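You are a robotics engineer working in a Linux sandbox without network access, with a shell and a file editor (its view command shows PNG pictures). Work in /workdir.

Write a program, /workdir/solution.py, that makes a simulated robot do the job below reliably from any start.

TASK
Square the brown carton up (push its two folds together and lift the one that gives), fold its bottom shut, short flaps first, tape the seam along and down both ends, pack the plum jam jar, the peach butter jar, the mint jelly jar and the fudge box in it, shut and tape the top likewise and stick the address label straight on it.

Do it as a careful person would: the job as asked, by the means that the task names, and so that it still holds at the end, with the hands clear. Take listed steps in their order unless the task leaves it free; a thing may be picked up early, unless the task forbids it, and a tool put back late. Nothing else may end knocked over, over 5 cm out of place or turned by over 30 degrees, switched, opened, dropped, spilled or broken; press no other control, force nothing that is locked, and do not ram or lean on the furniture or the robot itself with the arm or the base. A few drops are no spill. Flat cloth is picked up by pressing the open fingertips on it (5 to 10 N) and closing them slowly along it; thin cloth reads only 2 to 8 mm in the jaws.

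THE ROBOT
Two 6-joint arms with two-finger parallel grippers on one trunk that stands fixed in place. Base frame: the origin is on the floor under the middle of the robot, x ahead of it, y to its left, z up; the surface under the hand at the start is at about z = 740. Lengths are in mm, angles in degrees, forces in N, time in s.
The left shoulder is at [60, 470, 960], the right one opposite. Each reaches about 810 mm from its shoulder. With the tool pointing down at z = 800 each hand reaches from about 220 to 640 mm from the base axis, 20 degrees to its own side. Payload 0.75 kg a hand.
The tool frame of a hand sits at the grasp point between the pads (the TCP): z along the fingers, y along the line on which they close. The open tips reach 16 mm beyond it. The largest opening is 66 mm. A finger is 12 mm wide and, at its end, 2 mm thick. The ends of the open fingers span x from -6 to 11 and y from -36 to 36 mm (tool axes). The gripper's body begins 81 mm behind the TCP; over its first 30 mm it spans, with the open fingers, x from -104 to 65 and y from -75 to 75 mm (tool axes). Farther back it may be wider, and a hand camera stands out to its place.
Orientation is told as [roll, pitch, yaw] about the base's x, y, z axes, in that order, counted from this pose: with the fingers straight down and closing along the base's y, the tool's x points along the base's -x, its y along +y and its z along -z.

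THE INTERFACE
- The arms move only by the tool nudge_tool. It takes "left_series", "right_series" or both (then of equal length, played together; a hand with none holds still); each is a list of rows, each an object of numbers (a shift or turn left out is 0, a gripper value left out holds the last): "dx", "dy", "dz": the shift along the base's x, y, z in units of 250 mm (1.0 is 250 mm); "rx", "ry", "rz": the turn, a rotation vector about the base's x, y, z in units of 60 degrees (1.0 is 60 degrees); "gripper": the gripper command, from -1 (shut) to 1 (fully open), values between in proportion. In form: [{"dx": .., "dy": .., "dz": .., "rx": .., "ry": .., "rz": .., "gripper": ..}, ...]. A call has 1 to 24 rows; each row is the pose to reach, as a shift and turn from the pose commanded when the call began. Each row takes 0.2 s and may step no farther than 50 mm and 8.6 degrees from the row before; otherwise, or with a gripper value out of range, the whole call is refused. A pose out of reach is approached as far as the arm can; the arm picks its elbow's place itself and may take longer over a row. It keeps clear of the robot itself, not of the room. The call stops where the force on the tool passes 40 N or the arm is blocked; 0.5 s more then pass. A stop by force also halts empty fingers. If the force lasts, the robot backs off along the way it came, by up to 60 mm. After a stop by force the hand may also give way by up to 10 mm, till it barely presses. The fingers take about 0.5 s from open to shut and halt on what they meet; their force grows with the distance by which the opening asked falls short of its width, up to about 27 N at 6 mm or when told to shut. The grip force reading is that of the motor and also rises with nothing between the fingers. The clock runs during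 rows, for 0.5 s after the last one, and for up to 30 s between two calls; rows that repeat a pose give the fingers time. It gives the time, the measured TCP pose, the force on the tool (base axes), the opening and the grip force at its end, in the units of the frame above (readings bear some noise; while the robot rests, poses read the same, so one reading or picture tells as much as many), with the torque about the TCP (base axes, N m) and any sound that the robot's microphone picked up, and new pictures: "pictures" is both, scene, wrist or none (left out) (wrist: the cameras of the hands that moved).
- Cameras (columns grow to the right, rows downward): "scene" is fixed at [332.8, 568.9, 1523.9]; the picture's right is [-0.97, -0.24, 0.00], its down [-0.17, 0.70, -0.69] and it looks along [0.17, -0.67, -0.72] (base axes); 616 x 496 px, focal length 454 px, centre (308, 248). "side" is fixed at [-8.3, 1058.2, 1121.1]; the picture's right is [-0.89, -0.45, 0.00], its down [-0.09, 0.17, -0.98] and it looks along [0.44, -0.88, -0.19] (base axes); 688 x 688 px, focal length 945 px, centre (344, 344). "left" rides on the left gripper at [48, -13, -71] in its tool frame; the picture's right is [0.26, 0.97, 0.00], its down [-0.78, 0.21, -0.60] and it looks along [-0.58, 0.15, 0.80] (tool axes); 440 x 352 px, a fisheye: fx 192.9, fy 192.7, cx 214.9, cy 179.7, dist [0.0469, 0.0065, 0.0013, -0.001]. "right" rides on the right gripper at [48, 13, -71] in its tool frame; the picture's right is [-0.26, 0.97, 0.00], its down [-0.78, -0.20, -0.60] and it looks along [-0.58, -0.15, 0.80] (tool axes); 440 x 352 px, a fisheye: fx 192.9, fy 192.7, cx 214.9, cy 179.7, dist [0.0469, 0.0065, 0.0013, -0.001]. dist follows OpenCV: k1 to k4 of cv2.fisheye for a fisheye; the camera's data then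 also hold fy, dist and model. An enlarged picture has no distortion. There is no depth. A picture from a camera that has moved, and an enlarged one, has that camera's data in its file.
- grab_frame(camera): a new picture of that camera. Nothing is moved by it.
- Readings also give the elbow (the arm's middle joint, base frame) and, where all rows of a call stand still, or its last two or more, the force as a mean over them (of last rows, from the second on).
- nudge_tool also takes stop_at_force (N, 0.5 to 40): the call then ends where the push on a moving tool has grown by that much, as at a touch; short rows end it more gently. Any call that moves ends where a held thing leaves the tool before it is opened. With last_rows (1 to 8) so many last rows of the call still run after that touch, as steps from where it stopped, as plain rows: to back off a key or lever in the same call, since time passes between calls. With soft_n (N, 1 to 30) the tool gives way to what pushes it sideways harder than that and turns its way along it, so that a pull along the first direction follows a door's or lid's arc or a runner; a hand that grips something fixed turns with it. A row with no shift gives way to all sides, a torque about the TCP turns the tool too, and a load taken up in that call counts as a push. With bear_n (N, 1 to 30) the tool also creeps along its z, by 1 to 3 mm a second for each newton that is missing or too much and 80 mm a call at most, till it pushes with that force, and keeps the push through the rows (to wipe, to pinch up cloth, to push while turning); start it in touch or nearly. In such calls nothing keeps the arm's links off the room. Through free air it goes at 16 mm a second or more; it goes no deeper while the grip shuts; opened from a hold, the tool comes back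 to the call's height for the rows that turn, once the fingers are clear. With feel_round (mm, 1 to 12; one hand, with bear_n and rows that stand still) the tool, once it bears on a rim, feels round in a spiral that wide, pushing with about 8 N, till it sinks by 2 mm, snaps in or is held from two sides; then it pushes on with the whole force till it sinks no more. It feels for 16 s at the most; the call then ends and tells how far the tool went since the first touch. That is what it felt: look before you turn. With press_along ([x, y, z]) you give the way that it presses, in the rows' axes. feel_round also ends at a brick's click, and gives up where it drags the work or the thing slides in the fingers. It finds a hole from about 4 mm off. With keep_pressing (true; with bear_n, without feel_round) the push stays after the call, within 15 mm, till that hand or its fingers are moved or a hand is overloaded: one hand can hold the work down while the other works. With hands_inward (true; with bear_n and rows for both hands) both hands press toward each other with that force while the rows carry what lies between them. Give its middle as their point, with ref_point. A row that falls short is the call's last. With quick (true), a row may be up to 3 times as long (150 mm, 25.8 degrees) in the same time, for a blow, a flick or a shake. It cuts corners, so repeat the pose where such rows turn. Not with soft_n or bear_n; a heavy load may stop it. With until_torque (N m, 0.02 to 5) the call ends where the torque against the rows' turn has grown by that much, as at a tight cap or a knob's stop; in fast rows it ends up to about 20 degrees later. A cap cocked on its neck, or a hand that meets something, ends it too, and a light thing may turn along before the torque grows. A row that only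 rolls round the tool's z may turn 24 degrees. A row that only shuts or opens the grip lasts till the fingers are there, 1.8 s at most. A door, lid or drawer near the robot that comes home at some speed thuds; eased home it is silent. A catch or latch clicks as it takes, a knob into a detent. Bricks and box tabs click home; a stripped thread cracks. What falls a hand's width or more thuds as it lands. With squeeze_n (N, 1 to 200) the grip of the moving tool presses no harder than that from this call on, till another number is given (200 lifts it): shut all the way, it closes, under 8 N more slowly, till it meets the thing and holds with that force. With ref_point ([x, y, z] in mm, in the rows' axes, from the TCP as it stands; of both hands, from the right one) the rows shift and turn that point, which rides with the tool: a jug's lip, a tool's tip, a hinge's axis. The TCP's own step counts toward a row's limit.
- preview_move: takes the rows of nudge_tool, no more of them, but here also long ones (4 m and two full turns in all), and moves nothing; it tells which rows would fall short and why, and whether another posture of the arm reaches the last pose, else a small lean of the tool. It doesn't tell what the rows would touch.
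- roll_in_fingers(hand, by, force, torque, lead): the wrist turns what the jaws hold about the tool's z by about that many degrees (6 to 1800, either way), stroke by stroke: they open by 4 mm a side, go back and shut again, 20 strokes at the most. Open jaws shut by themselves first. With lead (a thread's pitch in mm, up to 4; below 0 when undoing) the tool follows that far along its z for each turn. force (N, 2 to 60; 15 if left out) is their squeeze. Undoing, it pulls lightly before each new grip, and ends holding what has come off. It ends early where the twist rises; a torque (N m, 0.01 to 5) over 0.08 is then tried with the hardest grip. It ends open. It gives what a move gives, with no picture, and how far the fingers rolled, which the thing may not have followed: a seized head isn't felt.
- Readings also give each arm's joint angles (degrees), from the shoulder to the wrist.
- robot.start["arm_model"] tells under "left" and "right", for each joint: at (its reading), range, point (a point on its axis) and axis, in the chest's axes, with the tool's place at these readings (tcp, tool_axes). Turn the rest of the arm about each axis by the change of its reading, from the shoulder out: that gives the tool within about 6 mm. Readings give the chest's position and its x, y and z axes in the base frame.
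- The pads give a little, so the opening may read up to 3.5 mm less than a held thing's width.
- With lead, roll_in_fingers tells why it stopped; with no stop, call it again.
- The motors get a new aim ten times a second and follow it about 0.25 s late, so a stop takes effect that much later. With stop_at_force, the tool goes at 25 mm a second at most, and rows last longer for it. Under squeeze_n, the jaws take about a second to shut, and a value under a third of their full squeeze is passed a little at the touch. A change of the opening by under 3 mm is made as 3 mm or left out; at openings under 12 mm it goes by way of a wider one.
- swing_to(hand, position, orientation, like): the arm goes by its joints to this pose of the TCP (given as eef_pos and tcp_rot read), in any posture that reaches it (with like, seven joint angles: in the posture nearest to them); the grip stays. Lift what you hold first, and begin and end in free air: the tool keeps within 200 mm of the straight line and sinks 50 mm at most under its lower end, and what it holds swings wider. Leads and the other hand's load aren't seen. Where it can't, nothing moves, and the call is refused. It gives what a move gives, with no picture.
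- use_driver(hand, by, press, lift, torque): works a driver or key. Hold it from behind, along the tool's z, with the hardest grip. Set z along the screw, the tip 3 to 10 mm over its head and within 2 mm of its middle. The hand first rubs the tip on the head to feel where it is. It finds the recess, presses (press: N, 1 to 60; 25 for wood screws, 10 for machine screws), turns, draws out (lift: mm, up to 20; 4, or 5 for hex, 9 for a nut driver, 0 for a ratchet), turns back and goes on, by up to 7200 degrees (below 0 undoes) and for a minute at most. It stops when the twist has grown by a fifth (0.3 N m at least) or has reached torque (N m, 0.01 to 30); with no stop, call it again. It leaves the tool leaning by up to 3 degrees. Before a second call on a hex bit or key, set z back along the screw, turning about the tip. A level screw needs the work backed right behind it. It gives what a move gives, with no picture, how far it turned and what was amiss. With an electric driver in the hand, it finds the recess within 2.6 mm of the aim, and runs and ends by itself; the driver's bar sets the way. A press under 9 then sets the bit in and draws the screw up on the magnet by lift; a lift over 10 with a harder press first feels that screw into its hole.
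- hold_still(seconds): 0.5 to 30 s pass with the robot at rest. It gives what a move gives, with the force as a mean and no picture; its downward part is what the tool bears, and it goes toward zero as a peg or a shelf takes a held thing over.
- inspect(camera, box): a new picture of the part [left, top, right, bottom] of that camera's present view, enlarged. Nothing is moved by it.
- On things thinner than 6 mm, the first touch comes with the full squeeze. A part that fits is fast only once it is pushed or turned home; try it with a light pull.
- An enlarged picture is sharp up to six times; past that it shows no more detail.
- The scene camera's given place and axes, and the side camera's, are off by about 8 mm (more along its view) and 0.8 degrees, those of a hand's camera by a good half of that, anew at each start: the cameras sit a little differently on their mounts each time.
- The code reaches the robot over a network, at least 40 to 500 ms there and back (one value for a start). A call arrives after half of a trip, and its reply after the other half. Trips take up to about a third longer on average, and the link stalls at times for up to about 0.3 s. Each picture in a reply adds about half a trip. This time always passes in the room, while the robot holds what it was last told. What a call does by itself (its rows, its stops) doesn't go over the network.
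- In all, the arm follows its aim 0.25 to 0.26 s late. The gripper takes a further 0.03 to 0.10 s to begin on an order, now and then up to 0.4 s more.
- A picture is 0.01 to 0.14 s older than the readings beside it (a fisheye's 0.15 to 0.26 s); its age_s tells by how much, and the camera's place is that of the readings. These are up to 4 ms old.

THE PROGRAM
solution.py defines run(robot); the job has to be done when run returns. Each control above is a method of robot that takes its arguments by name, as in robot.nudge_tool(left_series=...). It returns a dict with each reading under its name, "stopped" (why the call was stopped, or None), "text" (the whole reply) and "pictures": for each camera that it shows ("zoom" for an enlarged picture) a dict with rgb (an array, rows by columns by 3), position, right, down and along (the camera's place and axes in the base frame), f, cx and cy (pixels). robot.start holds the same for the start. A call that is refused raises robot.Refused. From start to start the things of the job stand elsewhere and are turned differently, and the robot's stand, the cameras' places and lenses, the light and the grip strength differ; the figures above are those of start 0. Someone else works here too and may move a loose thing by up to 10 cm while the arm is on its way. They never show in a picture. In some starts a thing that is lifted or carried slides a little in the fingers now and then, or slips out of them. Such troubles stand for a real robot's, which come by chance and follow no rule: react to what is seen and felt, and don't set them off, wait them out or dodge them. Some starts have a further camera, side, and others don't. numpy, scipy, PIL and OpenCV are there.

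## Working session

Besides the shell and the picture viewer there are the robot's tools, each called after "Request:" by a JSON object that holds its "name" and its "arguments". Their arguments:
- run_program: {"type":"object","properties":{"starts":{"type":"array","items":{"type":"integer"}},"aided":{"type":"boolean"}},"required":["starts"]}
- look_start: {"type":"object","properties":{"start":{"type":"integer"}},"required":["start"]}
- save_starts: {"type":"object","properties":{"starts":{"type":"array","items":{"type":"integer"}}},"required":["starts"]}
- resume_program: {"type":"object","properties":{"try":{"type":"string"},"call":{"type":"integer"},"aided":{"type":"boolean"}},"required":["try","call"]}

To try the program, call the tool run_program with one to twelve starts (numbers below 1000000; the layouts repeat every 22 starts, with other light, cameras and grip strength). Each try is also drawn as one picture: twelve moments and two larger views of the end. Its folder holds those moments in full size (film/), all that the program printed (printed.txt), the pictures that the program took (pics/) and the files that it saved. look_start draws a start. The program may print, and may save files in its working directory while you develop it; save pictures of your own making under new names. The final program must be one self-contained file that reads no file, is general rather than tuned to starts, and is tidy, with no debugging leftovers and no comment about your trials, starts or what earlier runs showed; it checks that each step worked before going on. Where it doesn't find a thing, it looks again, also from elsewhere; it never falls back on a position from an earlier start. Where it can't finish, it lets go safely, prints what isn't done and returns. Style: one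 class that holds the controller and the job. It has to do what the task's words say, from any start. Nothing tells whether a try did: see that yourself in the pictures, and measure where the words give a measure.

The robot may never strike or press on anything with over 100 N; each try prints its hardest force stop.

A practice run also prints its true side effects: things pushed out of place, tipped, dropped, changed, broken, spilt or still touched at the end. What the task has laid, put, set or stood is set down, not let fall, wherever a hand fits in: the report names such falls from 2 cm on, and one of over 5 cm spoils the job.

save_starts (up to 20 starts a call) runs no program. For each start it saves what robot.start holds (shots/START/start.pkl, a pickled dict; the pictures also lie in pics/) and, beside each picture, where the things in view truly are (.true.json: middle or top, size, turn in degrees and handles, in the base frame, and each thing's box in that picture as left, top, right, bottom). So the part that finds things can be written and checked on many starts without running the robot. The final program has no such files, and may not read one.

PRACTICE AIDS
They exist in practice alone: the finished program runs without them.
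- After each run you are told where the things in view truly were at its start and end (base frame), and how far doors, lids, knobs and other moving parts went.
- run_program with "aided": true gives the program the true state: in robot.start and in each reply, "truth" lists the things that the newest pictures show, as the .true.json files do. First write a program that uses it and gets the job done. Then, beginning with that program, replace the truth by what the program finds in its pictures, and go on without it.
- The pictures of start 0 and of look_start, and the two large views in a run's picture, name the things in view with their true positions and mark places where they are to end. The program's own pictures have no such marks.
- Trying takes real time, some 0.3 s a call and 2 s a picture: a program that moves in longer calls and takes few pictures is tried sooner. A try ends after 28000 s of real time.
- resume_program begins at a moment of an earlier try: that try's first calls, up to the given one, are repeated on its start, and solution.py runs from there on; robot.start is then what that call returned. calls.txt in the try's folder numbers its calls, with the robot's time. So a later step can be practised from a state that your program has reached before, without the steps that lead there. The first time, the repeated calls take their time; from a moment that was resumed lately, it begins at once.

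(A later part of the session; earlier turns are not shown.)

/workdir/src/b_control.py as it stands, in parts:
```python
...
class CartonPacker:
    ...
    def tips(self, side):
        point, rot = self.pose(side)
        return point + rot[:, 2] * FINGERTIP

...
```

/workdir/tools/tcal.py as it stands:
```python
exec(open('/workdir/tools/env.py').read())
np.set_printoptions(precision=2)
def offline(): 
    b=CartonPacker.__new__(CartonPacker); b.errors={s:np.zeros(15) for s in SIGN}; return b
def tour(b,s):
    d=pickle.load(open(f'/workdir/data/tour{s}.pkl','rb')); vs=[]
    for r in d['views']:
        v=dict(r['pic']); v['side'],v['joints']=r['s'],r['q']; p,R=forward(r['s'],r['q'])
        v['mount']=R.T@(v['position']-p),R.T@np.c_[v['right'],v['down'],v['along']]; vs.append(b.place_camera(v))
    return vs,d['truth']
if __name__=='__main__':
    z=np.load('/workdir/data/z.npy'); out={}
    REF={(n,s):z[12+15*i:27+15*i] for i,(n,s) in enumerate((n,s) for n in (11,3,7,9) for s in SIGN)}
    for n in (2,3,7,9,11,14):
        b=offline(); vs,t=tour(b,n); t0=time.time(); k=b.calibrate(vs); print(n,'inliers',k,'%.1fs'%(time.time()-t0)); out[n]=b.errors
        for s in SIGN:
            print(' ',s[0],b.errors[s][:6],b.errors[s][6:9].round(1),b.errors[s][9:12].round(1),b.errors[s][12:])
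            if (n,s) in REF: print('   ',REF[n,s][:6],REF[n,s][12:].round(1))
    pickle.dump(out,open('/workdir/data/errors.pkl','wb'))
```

Request:
{"name": "run_program", "arguments": {"starts": [110,111,112,113,114,115,116,117,118,119], "aided": true}}

```text
start 110: the program ran to its end; ended at 325 s after 235 calls; force stops 0; side effects: none; picture: runs/090_start110/film.png
truly, at the start (base frame, mm): brown carton middle [447.0, 60.0, 742.0], turned -79.0 degrees; plum jam jar middle [674.0, 227.0, 773.0], turned -86.0 degrees; brown carton inside top [406.0, 53.0, 816.0], turned -79.0 degrees; peach butter jar middle [618.0, 63.0, 773.0], turned -141.0 degrees; mint jelly jar middle [595.0, -428.0, 773.0], turned 21.0 degrees; fudge box middle [455.0, -438.0, 760.0], turned -142.0 degrees; address label middle [457.0, 285.0, 815.0], turned -54.0 degrees; red tape gun middle [439.0, -263.0, 769.0], turned 6.0 degrees; brown carton left bottom flap middle [362.0, 72.0, 748.0], turned to 0.0 degrees (shut 90.0, open 0.0); brown carton front bottom flap middle [363.0, 44.0, 742.0], turned to 0.0 degrees (shut 90.0, open 0.0); brown carton left wall middle [442.0, 88.0, 748.0], turned to 2.0 degrees (shut 90.0, open 0.0); brown carton back bottom flap middle [391.0, -98.0, 751.0], turned to 0.0 degrees (shut 90.0, open 0.0); brown carton back wall middle [474.0, -82.0, 751.0], turned to 178.0 degrees (shut 90.0, open 0.0); label feeder middle [479.0, 301.0, 777.0], turned -54.0 degrees; brown carton left top flap middle [522.0, 103.0, 748.0], turned to 0.0 degrees (shut 90.0, open 0.0); brown carton front top flap middle [531.0, 76.0, 742.0], turned to 0.0 degrees (shut 90.0, open 0.0)
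truly, at the end (base frame, mm): brown carton middle [444.0, 67.0, 742.0], turned -79.0 degrees; plum jam jar middle [674.0, 233.0, 773.0], turned -86.0 degrees; brown carton inside top [403.0, 59.0, 816.0], turned -79.0 degrees; peach butter jar middle [618.0, 65.0, 773.0], turned -140.0 degrees; mint jelly jar middle [588.0, -424.0, 773.0], turned 21.0 degrees; fudge box middle [486.0, -458.0, 760.0], turned -141.0 degrees; address label middle [457.0, 285.0, 815.0], turned -54.0 degrees; brown carton left top flap middle [519.0, 110.0, 748.0], turned to 0.1 degrees (shut 90.0, open 0.0); brown carton front top flap middle [528.0, 83.0, 742.0], turned to 0.3 degrees (shut 90.0, open 0.0); red tape gun middle [569.0, -334.0, 768.0], turned 156.0 degrees; brown carton left wall middle [439.0, 94.0, 748.0], turned to 2.0 degrees (shut 90.0, open 0.0); brown carton back top flap middle [556.0, -59.0, 751.0], turned to 0.0 degrees (shut 90.0, open 0.0); label feeder middle [479.0, 301.0, 777.0], turned -54.0 degrees; leaflet middle [824.0, -56.0, 873.0], turned -100.0 degrees; brown carton right top flap middle [557.0, -87.0, 744.0], turned to 0.3 degrees (shut 90.0, open 0.0); brown carton back wall middle [472.0, -75.0, 751.0], turned to 178.0 degrees (shut 90.0, open 0.0)
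truly, parts that move: brown carton left bottom flap turns from 90 (shut) to 0 (open) degrees: 0 at the start, 0 to 0.1 on the way, 0.1 at the end; brown carton front bottom flap turns from 90 (shut) to 0 (open) degrees: 0 at the start, 0 to 0.3 on the way, 0.3 at the end; brown carton left wall turns from 90 (shut) to 0 (open) degrees: 2 at the start, 2 to 2 on the way, 2 at the end; brown carton back bottom flap turns from 90 (shut) to 0 (open) degrees: 0 at the start, 0 to 0.1 on the way, 0.1 at the end; brown carton back wall turns from 90 (shut) to 0 (open) degrees: 178 at the start, 178 to 178 on the way, 178 at the end; brown carton left top flap turns from 90 (shut) to 0 (open) degrees: 0 at the start, 0 to 0.1 on the way, 0.1 at the end; brown carton front top flap turns from 90 (shut) to 0 (open) degrees: 0 at the start, 0 to 0.3 on the way, 0.3 at the end; brown carton back top flap turns from 90 (shut) to 0 (open) degrees: 0 at the start, 0 to 0 on the way, 0 at the end

start 111: the program ran to its end; ended at 363 s after 231 calls; force stops 0; side effects: parcel mint was dropped, not set down; parcel fudge was dropped, not set down; picture: runs/090_start111/film.png
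truly, at the start (base frame, mm): brown carton middle [465.0, 32.0, 742.0], turned -90.0 degrees; plum jam jar middle [465.0, 185.0, 773.0], turned -122.0 degrees; brown carton inside top [423.0, 32.0, 816.0], turned -90.0 degrees; peach butter jar middle [686.0, 249.0, 773.0], turned 137.0 degrees; mint jelly jar middle [575.0, -487.0, 773.0], turned 116.0 degrees; fudge box middle [468.0, -491.0, 760.0], turned -56.0 degrees; address label middle [415.0, 330.0, 815.0], turned -90.0 degrees; brown carton back bottom flap middle [380.0, -112.0, 751.0], turned to 0.0 degrees (shut 90.0, open 0.0); brown carton back wall middle [465.0, -112.0, 751.0], turned to 178.0 degrees (shut 90.0, open 0.0); brown carton left bottom flap middle [384.0, 60.0, 748.0], turned to 0.0 degrees (shut 90.0, open 0.0); brown carton front bottom flap middle [380.0, 32.0, 742.0], turned to 0.0 degrees (shut 90.0, open 0.0); label feeder middle [441.0, 330.0, 777.0], turned -90.0 degrees; brown carton left wall middle [465.0, 60.0, 748.0], turned to 2.0 degrees (shut 90.0, open 0.0); red tape gun middle [489.0, -313.0, 769.0], turned 6.0 degrees; brown carton back top flap middle [550.0, -112.0, 751.0], turned to 0.0 degrees (shut 90.0, open 0.0); brown carton left top flap middle [546.0, 60.0, 748.0], turned to 0.0 degrees (shut 90.0, open 0.0)
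truly, at the end (base frame, mm): brown carton middle [462.0, 32.0, 743.0], turned -90.0 degrees; plum jam jar middle [463.0, 191.0, 773.0], turned -122.0 degrees; brown carton inside top [420.0, 31.0, 817.0], turned -90.0 degrees; peach butter jar middle [720.0, 305.0, 766.0], turned 151.0 degrees; mint jelly jar middle [566.0, -490.0, 773.0], turned 116.0 degrees; fudge box middle [467.0, -492.0, 760.0], turned -56.0 degrees; address label middle [415.0, 330.0, 815.0], turned -90.0 degrees; label feeder middle [441.0, 330.0, 777.0], turned -90.0 degrees; brown carton left top flap middle [543.0, 61.0, 750.0], turned to -0.7 degrees (shut 90.0, open 0.0); leaflet middle [874.0, 1.0, 873.0], turned -89.0 degrees; brown carton front top flap middle [548.0, 33.0, 743.0], turned to 0.6 degrees (shut 90.0, open 0.0); brown carton back wall middle [464.0, -113.0, 750.0], turned to 178.0 degrees (shut 90.0, open 0.0); brown carton left wall middle [462.0, 60.0, 749.0], turned to 2.0 degrees (shut 90.0, open 0.0); brown carton back bottom flap middle [379.0, -113.0, 750.0], turned to 0.1 degrees (shut 90.0, open 0.0); brown carton back top flap middle [549.0, -112.0, 750.0], turned to 0.6 degrees (shut 90.0, open 0.0)
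truly, parts that move: brown carton back bottom flap turns from 90 (shut) to 0 (open) degrees: 0 at the start, 0 to 0.1 on the way, 0.1 at the end; brown carton back wall turns from 90 (shut) to 0 (open) degrees: 178 at the start, 178 to 178 on the way, 178 at the end; brown carton left bottom flap turns from 90 (shut) to 0 (open) degrees: 0 at the start, 0 to 0.1 on the way, 0.1 at the end; brown carton front bottom flap turns from 90 (shut) to 0 (open) degrees: 0 at the start, 0 to 0.2 on the way, 0.2 at the end; brown carton left wall turns from 90 (shut) to 0 (open) degrees: 2 at the start, 2 to 2 on the way, 2 at the end; brown carton back top flap turns from 90 (shut) to 0 (open) degrees: 0 at the start, 0 to 0.6 on the way, 0.6 at the end; brown carton left top flap turns from 90 (shut) to 0 (open) degrees: 0 at the start, -0.7 to 0 on the way, -0.7 at the end; brown carton front top flap turns from 90 (shut) to 0 (open) degrees: 0 at the start, 0 to 0.6 on the way, 0.6 at the end

start 112: the program ran to its end; ended at 349 s after 244 calls; force stops 0; side effects: none; picture: runs/090_start112/film.png
truly, at the start (base frame, mm): brown carton middle [465.0, 82.0, 742.0], turned -90.0 degrees; plum jam jar middle [665.0, 209.0, 773.0], turned -21.0 degrees; brown carton inside top [423.0, 82.0, 816.0], turned -90.0 degrees; peach butter jar middle [664.0, 446.0, 773.0], turned -117.0 degrees; mint jelly jar middle [583.0, -393.0, 773.0], turned -55.0 degrees; fudge box middle [712.0, -365.0, 760.0], turned 94.0 degrees; address label middle [415.0, 380.0, 815.0], turned -90.0 degrees; label feeder middle [441.0, 380.0, 777.0], turned -90.0 degrees; brown carton left bottom flap middle [384.0, 110.0, 748.0], turned to 0.0 degrees (shut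 90.0, open 0.0); brown carton left wall middle [465.0, 110.0, 748.0], turned to 2.0 degrees (shut 90.0, open 0.0); brown carton front bottom flap middle [380.0, 82.0, 742.0], turned to 0.0 degrees (shut 90.0, open 0.0); brown carton left top flap middle [546.0, 110.0, 748.0], turned to 0.0 degrees (shut 90.0, open 0.0); brown carton back bottom flap middle [380.0, -62.0, 751.0], turned to 0.0 degrees (shut 90.0, open 0.0); brown carton right bottom flap middle [384.0, -90.0, 744.0], turned to -0.0 degrees (shut 90.0, open 0.0); brown carton front top flap middle [550.0, 82.0, 742.0], turned to 0.0 degrees (shut 90.0, open 0.0); brown carton back wall middle [465.0, -62.0, 751.0], turned to 178.0 degrees (shut 90.0, open 0.0)
truly, at the end (base frame, mm): brown carton middle [442.0, 113.0, 742.0], turned -88.0 degrees; plum jam jar middle [659.0, 210.0, 773.0], turned -21.0 degrees; brown carton inside top [400.0, 112.0, 816.0], turned -88.0 degrees; peach butter jar middle [600.0, 453.0, 766.0], turned -97.0 degrees; mint jelly jar middle [578.0, -398.0, 773.0], turned -55.0 degrees; fudge box middle [705.0, -366.0, 760.0], turned 7.0 degrees; address label middle [415.0, 380.0, 815.0], turned -90.0 degrees; red tape gun middle [576.0, -303.0, 769.0], turned -169.0 degrees; label feeder middle [441.0, 380.0, 777.0], turned -90.0 degrees; brown carton right top flap middle [529.0, -57.0, 745.0], turned to 0.6 degrees (shut 90.0, open 0.0); brown carton back top flap middle [532.0, -29.0, 751.0], turned to -0.3 degrees (shut 90.0, open 0.0); brown carton right wall middle [448.0, -60.0, 744.0], turned to 2.0 degrees (shut 90.0, open 0.0); brown carton back wall middle [447.0, -32.0, 751.0], turned to 178.0 degrees (shut 90.0, open 0.0)
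truly, parts that move: brown carton left bottom flap turns from 90 (shut) to 0 (open) degrees: 0 at the start, 0 to 0 on the way, 0 at the end; brown carton left wall turns from 90 (shut) to 0 (open) degrees: 2 at the start, 2 to 2 on the way, 2 at the end; brown carton front bottom flap turns from 90 (shut) to 0 (open) degrees: 0 at the start, 0 to 0 on the way, 0 at the end; brown carton left top flap turns from 90 (shut) to 0 (open) degrees: 0 at the start, -0.1 to 0 on the way, -0.1 at the end; brown carton back bottom flap turns from 90 (shut) to 0 (open) degrees: 0 at the start, 0 to 0.2 on the way, 0.2 at the end; brown carton right bottom flap turns from 90 (shut) to 0 (open) degrees: -0 at the start, -0 to 0.2 on the way, 0.2 at the end; brown carton front top flap turns from 90 (shut) to 0 (open) degrees: 0 at the start, 0 to 0.5 on the way, 0.5 at the end; brown carton back wall turns from 90 (shut) to 0 (open) degrees: 178 at the start, 178 to 178 on the way, 178 at the end

start 113: the program ran to its end; ended at 407 s after 267 calls; force stops 0; side effects: none; picture: runs/090_start113/film.png
truly, at the start (base frame, mm): brown carton middle [419.0, 161.0, 742.0], turned -101.0 degrees; plum jam jar middle [563.0, 370.0, 773.0], turned 15.0 degrees; brown carton inside top [378.0, 169.0, 816.0], turned -101.0 degrees; peach butter jar middle [584.0, 476.0, 773.0], turned -104.0 degrees; mint jelly jar middle [501.0, -444.0, 773.0], turned -145.0 degrees; fudge box middle [684.0, -348.0, 760.0], turned -18.0 degrees; address label middle [407.0, 449.0, 815.0], turned -56.0 degrees; brown carton back wall middle [392.0, 19.0, 751.0], turned to 178.0 degrees (shut 90.0, open 0.0); brown carton back bottom flap middle [309.0, 35.0,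 751.0], turned to 0.0 degrees (shut 90.0, open 0.0); brown carton back top flap middle [476.0, 3.0, 751.0], turned to 0.0 degrees (shut 90.0, open 0.0); red tape gun middle [439.0, -213.0, 769.0], turned 6.0 degrees; brown carton left bottom flap middle [345.0, 204.0, 748.0], turned to 0.0 degrees (shut 90.0, open 0.0); label feeder middle [428.0, 463.0, 777.0], turned -56.0 degrees; brown carton left wall middle [424.0, 189.0, 748.0], turned to 2.0 degrees (shut 90.0, open 0.0); brown carton front bottom flap middle [336.0, 177.0, 742.0], turned to 0.0 degrees (shut 90.0, open 0.0); brown carton front top flap middle [503.0, 146.0, 742.0], turned to 0.0 degrees (shut 90.0, open 0.0)
truly, at the end (base frame, mm): brown carton middle [418.0, 193.0, 742.0], turned -116.0 degrees; plum jam jar middle [561.0, 371.0, 773.0], turned 15.0 degrees; brown carton inside top [380.0, 211.0, 816.0], turned -116.0 degrees; peach butter jar middle [585.0, 477.0, 773.0], turned -104.0 degrees; mint jelly jar middle [503.0, -444.0, 773.0], turned -145.0 degrees; fudge box middle [662.0, -404.0, 760.0], turned 8.0 degrees; address label middle [407.0, 449.0, 815.0], turned -56.0 degrees; label feeder middle [428.0, 463.0, 777.0], turned -56.0 degrees; red tape gun middle [733.0, -281.0, 768.0], turned -172.0 degrees; brown carton left wall middle [430.0, 218.0, 748.0], turned to 2.0 degrees (shut 90.0, open 0.0); brown carton left bottom flap middle [357.0, 253.0, 749.0], turned to -0.5 degrees (shut 90.0, open 0.0); brown carton left top flap middle [503.0, 183.0, 749.0], turned to -0.8 degrees (shut 90.0, open 0.0); leaflet middle [793.0, 206.0, 873.0], turned -82.0 degrees; brown carton front bottom flap middle [342.0, 230.0, 742.0], turned to 0.1 degrees (shut 90.0, open 0.0);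 brown carton front top flap middle [495.0, 157.0, 742.0], turned to 1.2 degrees (shut 90.0, open 0.0)
truly, parts that move: brown carton back wall turns from 90 (shut) to 0 (open) degrees: 178 at the start, 178 to 178 on the way, 178 at the end; brown carton back bottom flap turns from 90 (shut) to 0 (open) degrees: 0 at the start, 0 to 0.2 on the way, 0.2 at the end; brown carton back top flap turns from 90 (shut) to 0 (open) degrees: 0 at the start, 0 to 0.1 on the way, 0.1 at the end; brown carton left bottom flap turns from 90 (shut) to 0 (open) degrees: 0 at the start, -0.5 to 0 on the way, -0.5 at the end; brown carton left wall turns from 90 (shut) to 0 (open) degrees: 2 at the start, 2 to 2 on the way, 2 at the end; brown carton front bottom flap turns from 90 (shut) to 0 (open) degrees: 0 at the start, 0 to 0.1 on the way, 0.1 at the end; brown carton front top flap turns from 90 (shut) to 0 (open) degrees: 0 at the start, 0 to 1.2 on the way, 1.2 at the end; brown carton left top flap turns from 90 (shut) to 0 (open) degrees: 0 at the start, -0.8 to 0 on the way, -0.8 at the end

start 114: the program ran to its end; ended at 313 s after 251 calls; force stops 0; side effects: none; picture: runs/090_start114/film.png
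truly, at the start (base frame, mm): brown carton middle [409.0, -12.0, 742.0], turned -74.0 degrees; plum jam jar middle [569.0, 288.0, 773.0], turned 84.0 degrees; brown carton inside top [369.0, -24.0, 816.0], turned -74.0 degrees; peach butter jar middle [689.0, 328.0, 773.0], turned 153.0 degrees; mint jelly jar middle [727.0, -484.0, 773.0], turned -175.0 degrees; fudge box middle [336.0, -528.0, 760.0], turned -174.0 degrees; address label middle [395.0, 330.0, 815.0], turned -128.0 degrees; brown carton back bottom flap middle [368.0, -175.0, 751.0], turned to 0.0 degrees (shut 90.0, open 0.0); brown carton front bottom flap middle [328.0, -36.0, 742.0], turned to 0.0 degrees (shut 90.0, open 0.0); brown carton left bottom flap middle [324.0, -8.0, 748.0], turned to 0.0 degrees (shut 90.0, open 0.0); brown carton back wall middle [450.0, -151.0, 751.0], turned to 178.0 degrees (shut 90.0, open 0.0); brown carton left wall middle [402.0, 15.0, 748.0], turned to 2.0 degrees (shut 90.0, open 0.0); brown carton back top flap middle [531.0, -127.0, 751.0], turned to 0.0 degrees (shut 90.0, open 0.0); brown carton left top flap middle [480.0, 37.0, 748.0], turned to 0.0 degrees (shut 90.0, open 0.0); brown carton front top flap middle [491.0, 12.0, 742.0], turned to 0.0 degrees (shut 90.0, open 0.0); brown carton right top flap middle [535.0, -155.0, 744.0], turned to -0.0 degrees (shut 90.0, open 0.0)
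truly, at the end (base frame, mm): brown carton middle [398.0, -21.0, 742.0], turned -71.0 degrees; plum jam jar middle [577.0, 214.0, 773.0], turned 83.0 degrees; brown carton inside top [358.0, -35.0, 816.0], turned -71.0 degrees; peach butter jar middle [639.0, 296.0, 766.0], turned 143.0 degrees; mint jelly jar middle [790.0, -470.0, 766.0], turned 101.0 degrees; fudge box middle [336.0, -523.0, 760.0], turned -175.0 degrees; address label middle [395.0, 330.0, 815.0], turned -128.0 degrees; label feeder middle [415.0, 314.0, 777.0], turned -128.0 degrees; pectin packet middle [990.0, 470.0, 795.0], turned -80.0 degrees; brown carton back bottom flap middle [366.0, -186.0, 751.0], turned to -0.0 degrees (shut 90.0, open 0.0); brown carton back wall middle [446.0, -158.0, 751.0], turned to 178.0 degrees (shut 90.0, open 0.0)
truly, parts that move: brown carton back bottom flap turns from 90 (shut) to 0 (open) degrees: 0 at the start, 0 to 0 on the way, -0 at the end; brown carton front bottom flap turns from 90 (shut) to 0 (open) degrees: 0 at the start, 0 to 0 on the way, 0 at the end; brown carton left bottom flap turns from 90 (shut) to 0 (open) degrees: 0 at the start, 0 to 0 on the way, 0 at the end; brown carton back wall turns from 90 (shut) to 0 (open) degrees: 178 at the start, 178 to 178 on the way, 178 at the end; brown carton left wall turns from 90 (shut) to 0 (open) degrees: 2 at the start, 2 to 2 on the way, 2 at the end; brown carton back top flap turns from 90 (shut) to 0 (open) degrees: 0 at the start, 0 to 1.1 on the way, 1.1 at the end; brown carton left top flap turns from 90 (shut) to 0 (open) degrees: 0 at the start, -0.8 to 0 on the way, -0.8 at the end; brown carton front top flap turns from 90 (shut) to 0 (open) degrees: 0 at the start, 0 to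 1 on the way, 1 at the end

start 115: the program ran to its end; ended at 384 s after 237 calls; force stops 0; side effects: parcel plum was dropped, not set down; parcel fudge was dropped, not set down; picture: runs/090_start115/film.png
truly, at the start (base frame, mm): brown carton middle [465.0, 182.0, 742.0], turned -90.0 degrees; plum jam jar middle [648.0, 325.0, 773.0], turned -102.0 degrees; brown carton inside top [423.0, 182.0, 816.0], turned -90.0 degrees; peach butter jar middle [493.0, 345.0, 773.0], turned -11.0 degrees; mint jelly jar middle [650.0, -309.0, 773.0], turned -155.0 degrees; fudge box middle [527.0, -335.0, 760.0], turned -108.0 degrees; address label middle [415.0, 480.0, 815.0], turned -90.0 degrees; brown carton left bottom flap middle [384.0, 210.0, 748.0], turned to 0.0 degrees (shut 90.0, open 0.0); brown carton left wall middle [465.0, 210.0, 748.0], turned to 2.0 degrees (shut 90.0, open 0.0); label feeder middle [441.0, 480.0, 777.0], turned -90.0 degrees; brown carton front bottom flap middle [380.0, 182.0, 742.0], turned to 0.0 degrees (shut 90.0, open 0.0); brown carton back bottom flap middle [380.0, 38.0, 751.0], turned to 0.0 degrees (shut 90.0, open 0.0); brown carton left top flap middle [546.0, 210.0, 748.0], turned to 0.0 degrees (shut 90.0, open 0.0); brown carton front top flap middle [550.0, 182.0, 742.0], turned to 0.0 degrees (shut 90.0, open 0.0); brown carton back wall middle [465.0, 38.0, 751.0], turned to 178.0 degrees (shut 90.0, open 0.0); red tape gun middle [489.0, -163.0, 769.0], turned 6.0 degrees
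truly, at the end (base frame, mm): brown carton middle [467.0, 191.0, 742.0], turned -94.0 degrees; plum jam jar middle [624.0, 378.0, 773.0], turned -102.0 degrees; brown carton inside top [425.0, 194.0, 816.0], turned -94.0 degrees; peach butter jar middle [497.0, 345.0, 773.0], turned -11.0 degrees; mint jelly jar middle [645.0, -309.0, 773.0], turned -155.0 degrees; fudge box middle [511.0, -329.0, 760.0], turned -108.0 degrees; address label middle [415.0, 480.0, 815.0], turned -90.0 degrees; label feeder middle [441.0, 480.0, 777.0], turned -90.0 degrees; brown carton left wall middle [469.0, 219.0, 748.0], turned to 2.0 degrees (shut 90.0, open 0.0); brown carton left bottom flap middle [388.0, 224.0, 748.0], turned to 0.2 degrees (shut 90.0, open 0.0); brown carton left top flap middle [550.0, 213.0, 748.0], turned to 0.1 degrees (shut 90.0, open 0.0); brown carton front bottom flap middle [383.0, 197.0, 742.0], turned to 0.1 degrees (shut 90.0, open 0.0); brown carton front top flap middle [552.0, 186.0, 742.0], turned to 0.2 degrees (shut 90.0, open 0.0); red tape gun middle [672.0, -96.0, 789.0], turned 164.0 degrees; brown carton right top flap middle [537.0, 14.0, 744.0], turned to -0.0 degrees (shut 90.0, open 0.0); brown carton back wall middle [458.0, 46.0, 751.0], turned to 178.0 degrees (shut 90.0, open 0.0)
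truly, parts that move: brown carton left bottom flap turns from 90 (shut) to 0 (open) degrees: 0 at the start, 0 to 0.2 on the way, 0.2 at the end; brown carton left wall turns from 90 (shut) to 0 (open) degrees: 2 at the start, 2 to 2 on the way, 2 at the end; brown carton front bottom flap turns from 90 (shut) to 0 (open) degrees: 0 at the start, 0 to 0.1 on the way, 0.1 at the end; brown carton back bottom flap turns from 90 (shut) to 0 (open) degrees: 0 at the start, 0 to 0.2 on the way, 0.2 at the end; brown carton left top flap turns from 90 (shut) to 0 (open) degrees: 0 at the start, 0 to 0.1 on the way, 0.1 at the end; brown carton front top flap turns from 90 (shut) to 0 (open) degrees: 0 at the start, 0 to 0.2 on the way, 0.2 at the end; brown carton back wall turns from 90 (shut) to 0 (open) degrees: 178 at the start, 178 to 178 on the way, 178 at the end; brown carton back top flap turns from 90 (shut) to 0 (open) degrees: 0 at the start, 0 to 0.5 on the way, 0.5 at the end

start 116: the program ran to its end; ended at 298 s after 243 calls; force stops 0; side effects: parcel peach was dropped, not set down; picture: runs/090_start116/film.png
truly, at the start (base frame, mm): brown carton middle [415.0, 132.0, 742.0], turned -90.0 degrees; plum jam jar middle [279.0, 447.0, 773.0], turned -25.0 degrees; brown carton inside top [373.0, 132.0, 816.0], turned -90.0 degrees; peach butter jar middle [630.0, 157.0, 773.0], turned 79.0 degrees; mint jelly jar middle [593.0, -56.0, 773.0], turned 69.0 degrees; fudge box middle [501.0, -423.0, 760.0], turned -166.0 degrees; address label middle [365.0, 430.0, 815.0], turned -90.0 degrees; label feeder middle [391.0, 430.0, 777.0], turned -90.0 degrees; brown carton left wall middle [415.0, 160.0, 748.0], turned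 to 2.0 degrees (shut 90.0, open 0.0); brown carton left bottom flap middle [334.0, 160.0, 748.0], turned to 0.0 degrees (shut 90.0, open 0.0); brown carton left top flap middle [496.0, 160.0, 748.0], turned to 0.0 degrees (shut 90.0, open 0.0); brown carton front bottom flap middle [330.0, 132.0, 742.0], turned to 0.0 degrees (shut 90.0, open 0.0); brown carton front top flap middle [500.0, 132.0, 742.0], turned to 0.0 degrees (shut 90.0, open 0.0); brown carton back wall middle [415.0, -12.0, 751.0], turned to 178.0 degrees (shut 90.0, open 0.0); brown carton back bottom flap middle [330.0, -12.0, 751.0], turned to 0.0 degrees (shut 90.0, open 0.0); brown carton back top flap middle [500.0, -12.0, 751.0], turned to 0.0 degrees (shut 90.0, open 0.0)
truly, at the end (base frame, mm): brown carton middle [416.0, 134.0, 742.0], turned -91.0 degrees; plum jam jar middle [269.0, 448.0, 773.0], turned -25.0 degrees; brown carton inside top [374.0, 135.0, 816.0], turned -91.0 degrees; peach butter jar middle [623.0, 157.0, 773.0], turned 80.0 degrees; mint jelly jar middle [606.0, -55.0, 773.0], turned 65.0 degrees; fudge box middle [499.0, -420.0, 760.0], turned -165.0 degrees; address label middle [365.0, 430.0, 815.0], turned -90.0 degrees; brown carton left top flap middle [498.0, 160.0, 748.0], turned to 0.1 degrees (shut 90.0, open 0.0); leaflet middle [819.0, 100.0, 873.0], turned -90.0 degrees; brown carton front top flap middle [501.0, 132.0, 742.0], turned to 0.4 degrees (shut 90.0, open 0.0); brown carton left wall middle [416.0, 162.0, 748.0], turned to 2.0 degrees (shut 90.0, open 0.0); red tape gun middle [364.0, -169.0, 767.0], turned -162.0 degrees; brown carton back top flap middle [498.0, -13.0, 750.0], turned to 0.5 degrees (shut 90.0, open 0.0); brown carton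 left bottom flap middle [335.0, 163.0, 748.0], turned to 0.2 degrees (shut 90.0, open 0.0); label feeder middle [391.0, 430.0, 777.0], turned -90.0 degrees; brown carton back wall middle [413.0, -11.0, 751.0], turned to 178.0 degrees (shut 90.0, open 0.0)
truly, parts that move: brown carton left wall turns from 90 (shut) to 0 (open) degrees: 2 at the start, 2 to 2 on the way, 2 at the end; brown carton left bottom flap turns from 90 (shut) to 0 (open) degrees: 0 at the start, 0 to 0.2 on the way, 0.2 at the end; brown carton left top flap turns from 90 (shut) to 0 (open) degrees: 0 at the start, 0 to 0.1 on the way, 0.1 at the end; brown carton front bottom flap turns from 90 (shut) to 0 (open) degrees: 0 at the start, 0 to 0.2 on the way, 0.2 at the end; brown carton front top flap turns from 90 (shut) to 0 (open) degrees: 0 at the start, 0 to 0.4 on the way, 0.4 at the end; brown carton back wall turns from 90 (shut) to 0 (open) degrees: 178 at the start, 178 to 178 on the way, 178 at the end; brown carton back bottom flap turns from 90 (shut) to 0 (open) degrees: 0 at the start, 0 to 0.3 on the way, 0.3 at the end; brown carton back top flap turns from 90 (shut) to 0 (open) degrees: 0 at the start, 0 to 0.5 on the way, 0.5 at the end

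start 117: the program ran to its end; ended at 355 s after 246 calls; force stops 0; side effects: none; picture: runs/090_start117/film.png
truly, at the start (base frame, mm): brown carton middle [453.0, 36.0, 742.0], turned -100.0 degrees; plum jam jar middle [508.0, 362.0, 773.0], turned -164.0 degrees; brown carton inside top [412.0, 43.0, 816.0], turned -100.0 degrees; peach butter jar middle [283.0, 252.0, 773.0], turned 31.0 degrees; mint jelly jar middle [405.0, -509.0, 773.0], turned -80.0 degrees; fudge box middle [529.0, -451.0, 760.0], turned 39.0 degrees; address label middle [365.0, 330.0, 815.0], turned -90.0 degrees; brown carton back bottom flap middle [344.0, -92.0, 751.0], turned to 0.0 degrees (shut 90.0, open 0.0); brown carton back wall middle [428.0, -107.0, 751.0], turned to 178.0 degrees (shut 90.0, open 0.0); brown carton left bottom flap middle [378.0, 78.0, 748.0], turned to 0.0 degrees (shut 90.0, open 0.0); brown carton front bottom flap middle [370.0, 51.0, 742.0], turned to 0.0 degrees (shut 90.0, open 0.0); brown carton back top flap middle [512.0, -121.0, 751.0], turned to 0.0 degrees (shut 90.0, open 0.0); brown carton left wall middle [458.0, 63.0, 748.0], turned to 2.0 degrees (shut 90.0, open 0.0); label feeder middle [391.0, 330.0, 777.0], turned -90.0 degrees; red tape gun middle [439.0, -313.0, 769.0], turned 6.0 degrees; brown carton front top flap middle [537.0, 21.0, 742.0], turned to 0.0 degrees (shut 90.0, open 0.0)
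truly, at the end (base frame, mm): brown carton middle [296.0, 118.0, 742.0], turned -78.0 degrees; plum jam jar middle [516.0, 445.0, 773.0], turned -166.0 degrees; brown carton inside top [255.0, 110.0, 816.0], turned -78.0 degrees; peach butter jar middle [278.0, 248.0, 773.0], turned 31.0 degrees; mint jelly jar middle [404.0, -505.0, 773.0], turned -81.0 degrees; fudge box middle [526.0, -452.0, 760.0], turned 39.0 degrees; address label middle [365.0, 330.0, 815.0], turned -90.0 degrees; label feeder middle [391.0, 330.0, 777.0], turned -90.0 degrees; brown carton left wall middle [290.0, 145.0, 748.0], turned to 2.0 degrees (shut 90.0, open 0.0); brown carton left top flap middle [370.0, 162.0, 749.0], turned to -0.9 degrees (shut 90.0, open 0.0); brown carton left bottom flap middle [211.0, 129.0, 748.0], turned to 0.2 degrees (shut 90.0, open 0.0); brown carton front top flap middle [379.0, 135.0, 742.0], turned to 0.8 degrees (shut 90.0, open 0.0); brown carton front bottom flap middle [212.0, 101.0, 742.0], turned to -0.1 degrees (shut 90.0, open 0.0); red tape gun middle [662.0, -138.0, 789.0], turned 127.0 degrees; brown carton back wall middle [325.0, -24.0, 751.0], turned to 178.0 degrees (shut 90.0, open 0.0); brown carton back top flap middle [408.0, -7.0, 751.0], turned to -0.1 degrees (shut 90.0, open 0.0)
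truly, parts that move: brown carton back bottom flap turns from 90 (shut) to 0 (open) degrees: 0 at the start, -0.4 to 0 on the way, -0.4 at the end; brown carton back wall turns from 90 (shut) to 0 (open) degrees: 178 at the start, 178 to 178 on the way, 178 at the end; brown carton left bottom flap turns from 90 (shut) to 0 (open) degrees: 0 at the start, 0 to 0.2 on the way, 0.2 at the end; brown carton front bottom flap turns from 90 (shut) to 0 (open) degrees: 0 at the start, -0.1 to 0 on the way, -0.1 at the end; brown carton back top flap turns from 90 (shut) to 0 (open) degrees: 0 at the start, -0.1 to 0 on the way, -0.1 at the end; brown carton left wall turns from 90 (shut) to 0 (open) degrees: 2 at the start, 2 to 2 on the way, 2 at the end; brown carton front top flap turns from 90 (shut) to 0 (open) degrees: 0 at the start, 0 to 0.8 on the way, 0.8 at the end; brown carton left top flap turns from 90 (shut) to 0 (open) degrees: 0 at the start, -0.9 to 0 on the way, -0.9 at the end

start 118: the program ran to its end; ended at 301 s after 237 calls; force stops 0; side effects: none; picture: runs/090_start118/film.png
truly, at the start (base frame, mm): brown carton middle [386.0, 99.0, 742.0], turned -85.0 degrees; plum jam jar middle [620.0, -123.0, 773.0], turned -42.0 degrees; brown carton inside top [344.0, 95.0, 816.0], turned -85.0 degrees; peach butter jar middle [642.0, 270.0, 773.0], turned 167.0 degrees; mint jelly jar middle [545.0, -446.0, 773.0], turned 100.0 degrees; fudge box middle [741.0, -407.0, 760.0], turned -13.0 degrees; address label middle [432.0, 367.0, 815.0], turned -122.0 degrees; brown carton left bottom flap middle [302.0, 119.0, 748.0], turned to 0.0 degrees (shut 90.0, open 0.0); brown carton left wall middle [383.0, 126.0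, 748.0], turned to 2.0 degrees (shut 90.0, open 0.0); brown carton front bottom flap middle [301.0, 91.0, 742.0], turned to 0.0 degrees (shut 90.0, open 0.0); brown carton left top flap middle [464.0, 133.0, 748.0], turned to 0.0 degrees (shut 90.0, open 0.0); brown carton front top flap middle [470.0, 106.0, 742.0], turned to 0.0 degrees (shut 90.0, open 0.0); brown carton back bottom flap middle [314.0, -53.0, 751.0], turned to 0.0 degrees (shut 90.0, open 0.0); brown carton back wall middle [399.0, -46.0, 751.0], turned to 178.0 degrees (shut 90.0, open 0.0); label feeder middle [454.0, 354.0, 777.0], turned -122.0 degrees; brown carton back top flap middle [483.0, -38.0, 751.0], turned to 0.0 degrees (shut 90.0, open 0.0)
truly, at the end (base frame, mm): brown carton middle [356.0, 109.0, 742.0], turned -106.0 degrees; plum jam jar middle [585.0, -135.0, 773.0], turned -37.0 degrees; brown carton inside top [316.0, 121.0, 816.0], turned -106.0 degrees; peach butter jar middle [564.0, 252.0, 766.0], turned 106.0 degrees; mint jelly jar middle [521.0, -433.0, 773.0], turned 96.0 degrees; fudge box middle [737.0, -408.0, 760.0], turned -13.0 degrees; address label middle [432.0, 367.0, 815.0], turned -122.0 degrees; label feeder middle [454.0, 354.0, 777.0], turned -122.0 degrees; red tape gun middle [734.0, -122.0, 769.0], turned 112.0 degrees; brown carton left top flap middle [442.0, 114.0, 748.0], turned to -0.2 degrees (shut 90.0, open 0.0); brown carton front top flap middle [438.0, 86.0, 742.0], turned to 0.6 degrees (shut 90.0, open 0.0); brown carton left wall middle [364.0, 136.0, 748.0], turned to 2.0 degrees (shut 90.0, open 0.0); leaflet middle [883.0, -24.0, 873.0], turned -82.0 degrees; brown carton left bottom flap middle [286.0, 158.0, 748.0], turned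 to 0.1 degrees (shut 90.0, open 0.0)
truly, parts that move: brown carton left bottom flap turns from 90 (shut) to 0 (open) degrees: 0 at the start, 0 to 0.1 on the way, 0.1 at the end; brown carton left wall turns from 90 (shut) to 0 (open) degrees: 2 at the start, 2 to 2 on the way, 2 at the end; brown carton front bottom flap turns from 90 (shut) to 0 (open) degrees: 0 at the start, 0 to 0.3 on the way, 0.3 at the end; brown carton left top flap turns from 90 (shut) to 0 (open) degrees: 0 at the start, -0.2 to 0 on the way, -0.2 at the end; brown carton front top flap turns from 90 (shut) to 0 (open) degrees: 0 at the start, 0 to 0.6 on the way, 0.6 at the end; brown carton back bottom flap turns from 90 (shut) to 0 (open) degrees: 0 at the start, -0.2 to 0 on the way, -0.2 at the end; brown carton back wall turns from 90 (shut) to 0 (open) degrees: 178 at the start, 178 to 178 on the way, 178 at the end; brown carton back top flap turns from 90 (shut) to 0 (open) degrees: 0 at the start, -0.6 to 0 on the way, -0.6 at the end

start 119: the program ran to its end; ended at 309 s after 236 calls; force stops 0; side effects: none; picture: runs/090_start119/film.png
truly, at the start (base frame, mm): brown carton middle [402.0, 13.0, 742.0], turned -82.0 degrees; plum jam jar middle [486.0, 439.0, 773.0], turned 29.0 degrees; brown carton inside top [360.0, 8.0, 816.0], turned -82.0 degrees; peach butter jar middle [504.0, 176.0, 773.0], turned 174.0 degrees; mint jelly jar middle [561.0, -446.0, 773.0], turned -170.0 degrees; fudge box middle [661.0, -170.0, 760.0], turned 172.0 degrees; address label middle [500.0, 290.0, 815.0], turned -65.0 degrees; brown carton back bottom flap middle [337.0, -142.0, 751.0], turned to 0.0 degrees (shut 90.0, open 0.0); brown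 carton right bottom flap middle [344.0, -169.0, 744.0], turned to -0.0 degrees (shut 90.0, open 0.0); brown carton back wall middle [421.0, -131.0, 751.0], turned to 178.0 degrees (shut 90.0, open 0.0); brown carton right wall middle [425.0, -158.0, 744.0], turned to 2.0 degrees (shut 90.0, open 0.0); brown carton front bottom flap middle [318.0, 2.0, 742.0], turned to 0.0 degrees (shut 90.0, open 0.0); brown carton left bottom flap middle [318.0, 30.0, 748.0], turned to 0.0 degrees (shut 90.0, open 0.0); brown carton left wall middle [398.0, 40.0, 748.0], turned to 2.0 degrees (shut 90.0, open 0.0); brown carton back top flap middle [505.0, -119.0, 751.0], turned to 0.0 degrees (shut 90.0, open 0.0); brown carton right top flap middle [505.0, -147.0, 744.0], turned to -0.0 degrees (shut 90.0, open 0.0)
truly, at the end (base frame, mm): brown carton middle [402.0, 13.0, 742.0], turned -82.0 degrees; plum jam jar middle [418.0, 412.0, 766.0], turned 110.0 degrees; brown carton inside top [361.0, 7.0, 816.0], turned -82.0 degrees; peach butter jar middle [504.0, 178.0, 773.0], turned 175.0 degrees; mint jelly jar middle [561.0, -437.0, 773.0], turned -169.0 degrees; fudge box middle [664.0, -168.0, 760.0], turned 172.0 degrees; address label middle [500.0, 290.0, 815.0], turned -65.0 degrees; label feeder middle [523.0, 301.0, 777.0], turned -65.0 degrees; red tape gun middle [664.0, -39.0, 769.0], turned 124.0 degrees; brown carton back top flap middle [506.0, -119.0, 750.0], turned to 0.5 degrees (shut 90.0, open 0.0); brown carton right top flap middle [506.0, -147.0, 744.0], turned to -0.1 degrees (shut 90.0, open 0.0); leaflet middle [857.0, -59.0, 873.0], turned -79.0 degrees; brown carton left top flap middle [479.0, 51.0, 749.0], turned to -0.9 degrees (shut 90.0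, open 0.0); brown carton back wall middle [422.0, -131.0, 751.0], turned to 178.0 degrees (shut 90.0, open 0.0); brown carton right wall middle [425.0, -158.0, 744.0], turned to 2.0 degrees (shut 90.0, open 0.0); brown carton front top flap middle [487.0, 24.0, 742.0], turned to 0.8 degrees (shut 90.0, open 0.0)
truly, parts that move: brown carton back bottom flap turns from 90 (shut) to 0 (open) degrees: 0 at the start, 0 to 0 on the way, -0 at the end; brown carton right bottom flap turns from 90 (shut) to 0 (open) degrees: -0 at the start, -0 to 0.4 on the way, 0.4 at the end; brown carton back wall turns from 90 (shut) to 0 (open) degrees: 178 at the start, 178 to 178 on the way, 178 at the end; brown carton right wall turns from 90 (shut) to 0 (open) degrees: 2 at the start, 2 to 2 on the way, 2 at the end; brown carton front bottom flap turns from 90 (shut) to 0 (open) degrees: 0 at the start, 0 to 0.5 on the way, 0.5 at the end; brown carton left bottom flap turns from 90 (shut) to 0 (open) degrees: 0 at the start, -0.1 to 0 on the way, -0.1 at the end; brown carton left wall turns from 90 (shut) to 0 (open) degrees: 2 at the start, 2 to 2 on the way, 2 at the end; brown carton back top flap turns from 90 (shut) to 0 (open) degrees: 0 at the start, 0 to 0.5 on the way, 0.5 at the end
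```

```bash
cd /workdir; for s in 110 111 112 113 114 115 116 117 118 119; do echo "-- $s"; grep -h "DROPPED\|failed\|gun at\|^height" runs/090_start$s/log.txt | cut -c1-170 | sed 's/DROPPED //; s/ None//; s/ jam jar\| butter jar\| jelly jar//' | tr '\n' ' ' | sed 's/height/\n  h/g'; echo; done
```

```text
-- 110
gun at 0 0.57 tape gun from [ 516.1 -141.1 1162.5] -> [ 569. -282.6 768. ] yaw 163.0 tilt 174 [[655.0, -325.0, 761.0]] [307.0, 125.0, 58.0] 
  h 95 plum from [669.4 228. 880. ] -> [676.3 231.7 773. ] yaw -86.0 tilt 0 [52.0, 52.0, 66.0] 
  h 95 peach from [615.9 64.4 880. ] -> [619.2 64. 773. ] yaw -140.0 tilt 0 [52.0, 52.0, 66.0] 
  h 140 mint from [ 592.7 -429.9 925. ] -> [ 586.2 -424.8 773. ] yaw 21.0 tilt 0 [52.0, 52.0, 66.0] 
  h 95 fudge box from [ 450.2 -441.4 880. ] -> [ 483.9 -458.1 760. ] yaw -141.0 tilt 0 [80.0, 45.0, 40.0] 
-- 111
gun at 3 0.45 tape gun from [ 608. -72.9 1111.3] -> [625.8 -73. 777. ] yaw -179.0 tilt 6 [[721.0, -53.0, 767.0]] [307.0, 125.0, 58.0] 
  h 60 plum from [457.2 184. 845. ] -> [461.7 190.6 773. ] yaw -122.0 tilt 0 [52.0, 52.0, 66.0] peach failed Slipped('stopped in row 4 (left hand): the held thing left the tool; the commanded pose is now the measured one') 
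  h 200 mint from [ 568.7 -485.1 985. ] -> [ 562.4 -490.7 773. ] yaw 116.0 tilt 0 [52.0, 52.0, 66.0] 
  h 140 fudge box from [ 467.3 -494.8 925. ] -> [ 463.4 -492.4 760. ] yaw -56.0 tilt 0 [80.0, 45.0, 40.0] 
-- 112
gun at 0 0.57 tape gun from [ 538. -139.6 1162.5] -> [ 577.5 -295.3 769. ] yaw -169.0 tilt 180 [[671.0, -302.0, 769.0]] [307.0, 125.0, 58.0] 
  h 95 plum from [654.7 220.9 880. ] -> [654.3 218.6 773. ] yaw -21.0 tilt 0 [52.0, 52.0, 66.0] 
  h 95 peach from [651.4 456. 880. ] -> [592.4 460.9 766. ] yaw -97.0 tilt 90 [52.0, 52.0, 66.0] mint failed Slipped('stopped in row 5 (right hand): the held thing left the tool; the commanded pose is now the measured one') 
  h 95 fudge box from [ 710.2 -355.8 880. ] -> [ 707.2 -356.8 760. ] yaw 7.0 tilt 0 [80.0, 45.0, 40.0] 
-- 113
gun at 1 0.21 tape gun from [ 530. -36.5 1177.7] -> [ 685.8 -269.2 767. ] yaw -171.0 tilt 176 [[784.0, -276.0, 761.0]] [307.0, 125.0, 58.0] 
  h 95 plum from [553.7 369.1 880. ] -> [556.1 374.4 773. ] yaw 15.0 tilt 0 [52.0, 52.0, 66.0] 
  h 140 peach from [579.1 485.3 925. ] -> [579.8 480.5 773. ] yaw -104.0 tilt 0 [52.0, 52.0, 66.0] 
  h 60 mint from [ 494.7 -436.1 845. ] -> [ 500.2 -440.7 773. ] yaw -145.0 tilt 0 [52.0, 52.0, 66.0] 
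  h 60 fudge box from [ 666.2 -403.7 845. ] -> [ 659.1 -400.3 760. ] yaw 8.0 tilt 0 [80.0, 45.0, 40.0] 
-- 114
gun at 3 0.64 tape gun from [ 607.2 -72.5 1092.8] -> [636. -90.4 769. ] yaw 89.0 tilt 0 [[653.0, -188.0, 769.0]] [307.0, 125.0, 58.0] 
  h 95 plum from [566.2 222. 880. ] -> [574. 218.2 773. ] yaw 83.0 tilt 0 [52.0, 52.0, 66.0] 
  h 95 peach from [682.4 334. 880. ] -> [635.5 300.6 766. ] yaw 143.0 tilt 90 [52.0, 52.0, 66.0] 
  h 140 mint from [ 730.2 -482. 925. ] -> [ 791.4 -464.4 766. ] yaw 101.0 tilt 90 [52.0, 52.0, 66.0] 
  h 95 fudge box from [ 331.8 -526.2 880. ] -> [ 337.8 -520.3 760. ] yaw -175.0 tilt 0 [80.0, 45.0, 40.0] 
-- 115
gun at 3 0.09 tape gun from [ 609.7 -38.7 1147.2] -> [677.9 -98.6 789. ] yaw 164.0 tilt 90 [[761.0, -122.0, 772.0]] [307.0, 125.0, 58.0] 
  h 200 plum from [654.4 323. 985. ] -> [632.1 375.6 773. ] yaw -102.0 tilt 0 [52.0, 52.0, 66.0] 
  h 95 peach from [498.4 344. 880. ] -> [504.9 343.2 773. ] yaw -11.0 tilt 0 [52.0, 52.0, 66.0] 
  h 95 mint from [ 653.4 -312. 880. ] -> [ 650. -311.4 773. ] yaw -155.0 tilt 0 [52.0, 52.0, 66.0] 
  h 140 fudge box from [ 531.7 -334.9 925. ] -> [ 515.9 -330.8 760. ] yaw -108.0 tilt 0 [80.0, 45.0, 40.0] 
-- 116
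gun at 3 0.79 tape gun from [ 606.5 -72.2 1077.3] -> [ 364.7 -167.5 767. ] yaw -162.0 tilt 176 [[458.0, -157.0, 761.0]] [307.0, 125.0, 58.0] 
  h 95 plum from [265. 448. 880.] -> [265.9 448.9 773. ] yaw -25.0 tilt 0 [52.0, 52.0, 66.0] 
  h 200 peach from [627.7 161.9 985. ] -> [621.7 160.1 773. ] yaw 80.0 tilt 0 [52.0, 52.0, 66.0] 
  h 140 mint from [605.9 -47.4 925. ] -> [606. -52. 773.] yaw 65.0 tilt 0 [52.0, 52.0, 66.0] 
  h 95 fudge box from [ 505.2 -419.4 880. ] -> [ 501.2 -417.6 760. ] yaw -165.0 tilt 0 [80.0, 45.0, 40.0] 
-- 117
gun at 2 0.53 tape gun from [ 589.5 -64.3 1095.9] -> [ 660.2 -143.1 789. ] yaw 127.0 tilt 90 [[718.0, -213.0, 772.0]] [307.0, 125.0, 58.0] 
  h 60 plum from [516.3 446.7 845. ] -> [517.8 440.8 773. ] yaw -166.0 tilt 0 [52.0, 52.0, 66.0] 
  h 95 peach from [284. 247.4 880. ] -> [278.6 245.3 773. ] yaw 31.0 tilt 0 [52.0, 52.0, 66.0] 
  h 95 mint from [ 403. -506.2 880. ] -> [ 400. -508.5 773. ] yaw -81.0 tilt 0 [52.0, 52.0, 66.0] 
  h 95 fudge box from [ 526.8 -454.6 880. ] -> [ 522.3 -456.2 760. ] yaw 39.0 tilt 0 [80.0, 45.0, 40.0] 
-- 118
gun at 3 0.29 tape gun from [ 608.8 -73.3 1128. ] -> [ 737.9 -115.7 769. ] yaw 112.0 tilt 0 [[785.0, -202.0, 769.0]] [307.0, 125.0, 58.0] 
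  h 60 plum from [ 620.7 -118.9 845. ] -> [ 589. -129.4 773. ] yaw -37.0 tilt 0 [52.0, 52.0, 66.0] 
  h 95 peach from [640.4 277. 880. ] -> [566. 257.5 766. ] yaw 106.0 tilt 90 [52.0, 52.0, 66.0] 
  h 60 mint from [ 548.7 -441.9 845. ] -> [ 526.4 -427.8 773. ] yaw 96.0 tilt 0 [52.0, 52.0, 66.0] 
  h 95 fudge box from [ 750.3 -400.3 880. ] -> [ 742.3 -401.7 760. ] yaw -13.0 tilt 0 [80.0, 45.0, 40.0] 
-- 119
gun at 1 0.46 tape gun from [ 541.5 -41.9 1177.9] -> [660. -31.6 769. ] yaw 124.0 tilt 0 [[730.0, -107.0, 769.0]] [307.0, 125.0, 58.0] 
  h 140 plum from [474.3 447.7 925. ] -> [410.3 417.4 766. ] yaw 110.0 tilt 90 [52.0, 52.0, 66.0] 
  h 140 peach from [495.3 180.3 925. ] -> [498.2 184.1 773. ] yaw 175.0 tilt 0 [52.0, 52.0, 66.0] 
  h 95 mint from [ 556.7 -440.9 880. ] -> [ 560.3 -430.4 773. ] yaw -169.0 tilt 0 [52.0, 52.0, 66.0] 
  h 95 fudge box from [ 664.3 -162.2 880. ] -> [ 661.1 -160.5 760. ] yaw 172.0 tilt 0 [80.0, 45.0, 40.0] 
```

```bash
cd /workdir && cat tools/env.py tools/data.py | head -70
```

```text
import glob
exec(''.join(open(f).read() for f in sorted(glob.glob('/workdir/src/[a-y]_*.py')))+'\nST=None\n'+open('/workdir/exp/dev.py').read())
import sys; sys.path.insert(0,'/workdir/tools')
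exec(open('/workdir/tools/tcal.py').read().split("if __name__")[0]); from summ import truth as shot_truth
from PIL import Image
def run_views(run,s):
    ds=[pickle.load(open(f,'rb')) for f in sorted(glob.glob('/workdir/runs/%03d_start%d/views*.pkl'%(run,s)))]; b=offline(); b.errors=ds[0]['errors']; b.table_tint=ds[0].get('tint'); b.gauge=ds[0].get('gauge')
    return b,[b.place_camera(v) for d in ds for v in d['views']]
def tours():
    E=pickle.load(open('/workdir/data/errors.pkl','rb'))
    for n in (2,3,14):
        b=offline(); b.errors=E[n]; vs,t=tour(b,n); yield n,b,vs,{**shot_truth(n),**t}
    for f in sorted(glob.glob('/workdir/runs/*/views.pkl')):
        r,s=f.split('/')[3].split('_start'); b,vs=run_views(int(r),int(s)); vs=[v for v in vs if v['by']=='survey'][:26]
        if vs and int(s) not in tours.seen:
            tours.seen.add(int(s)); t=dict(shot_truth(int(s)%22)) if int(s)<22 else {}
            for v in vs: t.update(v['truth'])
            yield int(s),b,vs,t
tours.seen={2,3,14}
def sheet(ims,cols,path='/workdir/view/a.jpg'):
    h,w=ims[0].shape[:2]; M=np.zeros((h*((len(ims)-1)//cols+1),w*cols,3),'u1')
    for i,m in enumerate(ims): M[i//cols*h:][:h,i%cols*w:][:,:w]=m if m.ndim==3 else m[...,None]
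    Image.fromarray(M).save(path,quality=88)
def draw(b,v,solids,col,im=None):
    im=v['rgb'].copy() if im is None else im
    for _,c in solids:
        n=len(c); prs=[(i,j) for i in range(n) for j in range(i) if (n==8 and bin(i^j).count('1')==1) or (n==4 and i^j!=3) or (n>8 and i-j==2)]
        for i,j in prs: cv2.polylines(im,[(b.project(v,np.linspace(c[i],c[j],9))*16).astype(np.int32)],False,col,1,cv2.LINE_AA,4)
    return im
def load(run,s):
    b,vs=run_views(run,s); b.table_tint={s:np.zeros(3) for s in SIGN}; b.balance_colours(vs[:26]); return b,vs
def surveys(first=79):
    for f in sorted(glob.glob('/workdir/runs/*/views.pkl')):
        r,s=map(int,f.split('/')[3].split('_start'))
        if r<first: continue
        b,al=run_views(r,s); vs=[v for v in al if v['step']=='survey' and v['by'] in('tour','survey')][:28 if r>=84 else 26]
        t={}
        for v in vs: t.update(v['truth'])
        if len(vs)<20 or not all(j in t for j in JARS): continue
        b.table_tint={k:np.zeros(3) for k in SIGN}; b.balance_colours(vs)
        if b.gauge is None: b.gauge=vec(0,0,0)
        yield (r,s),b,vs,t,al
```

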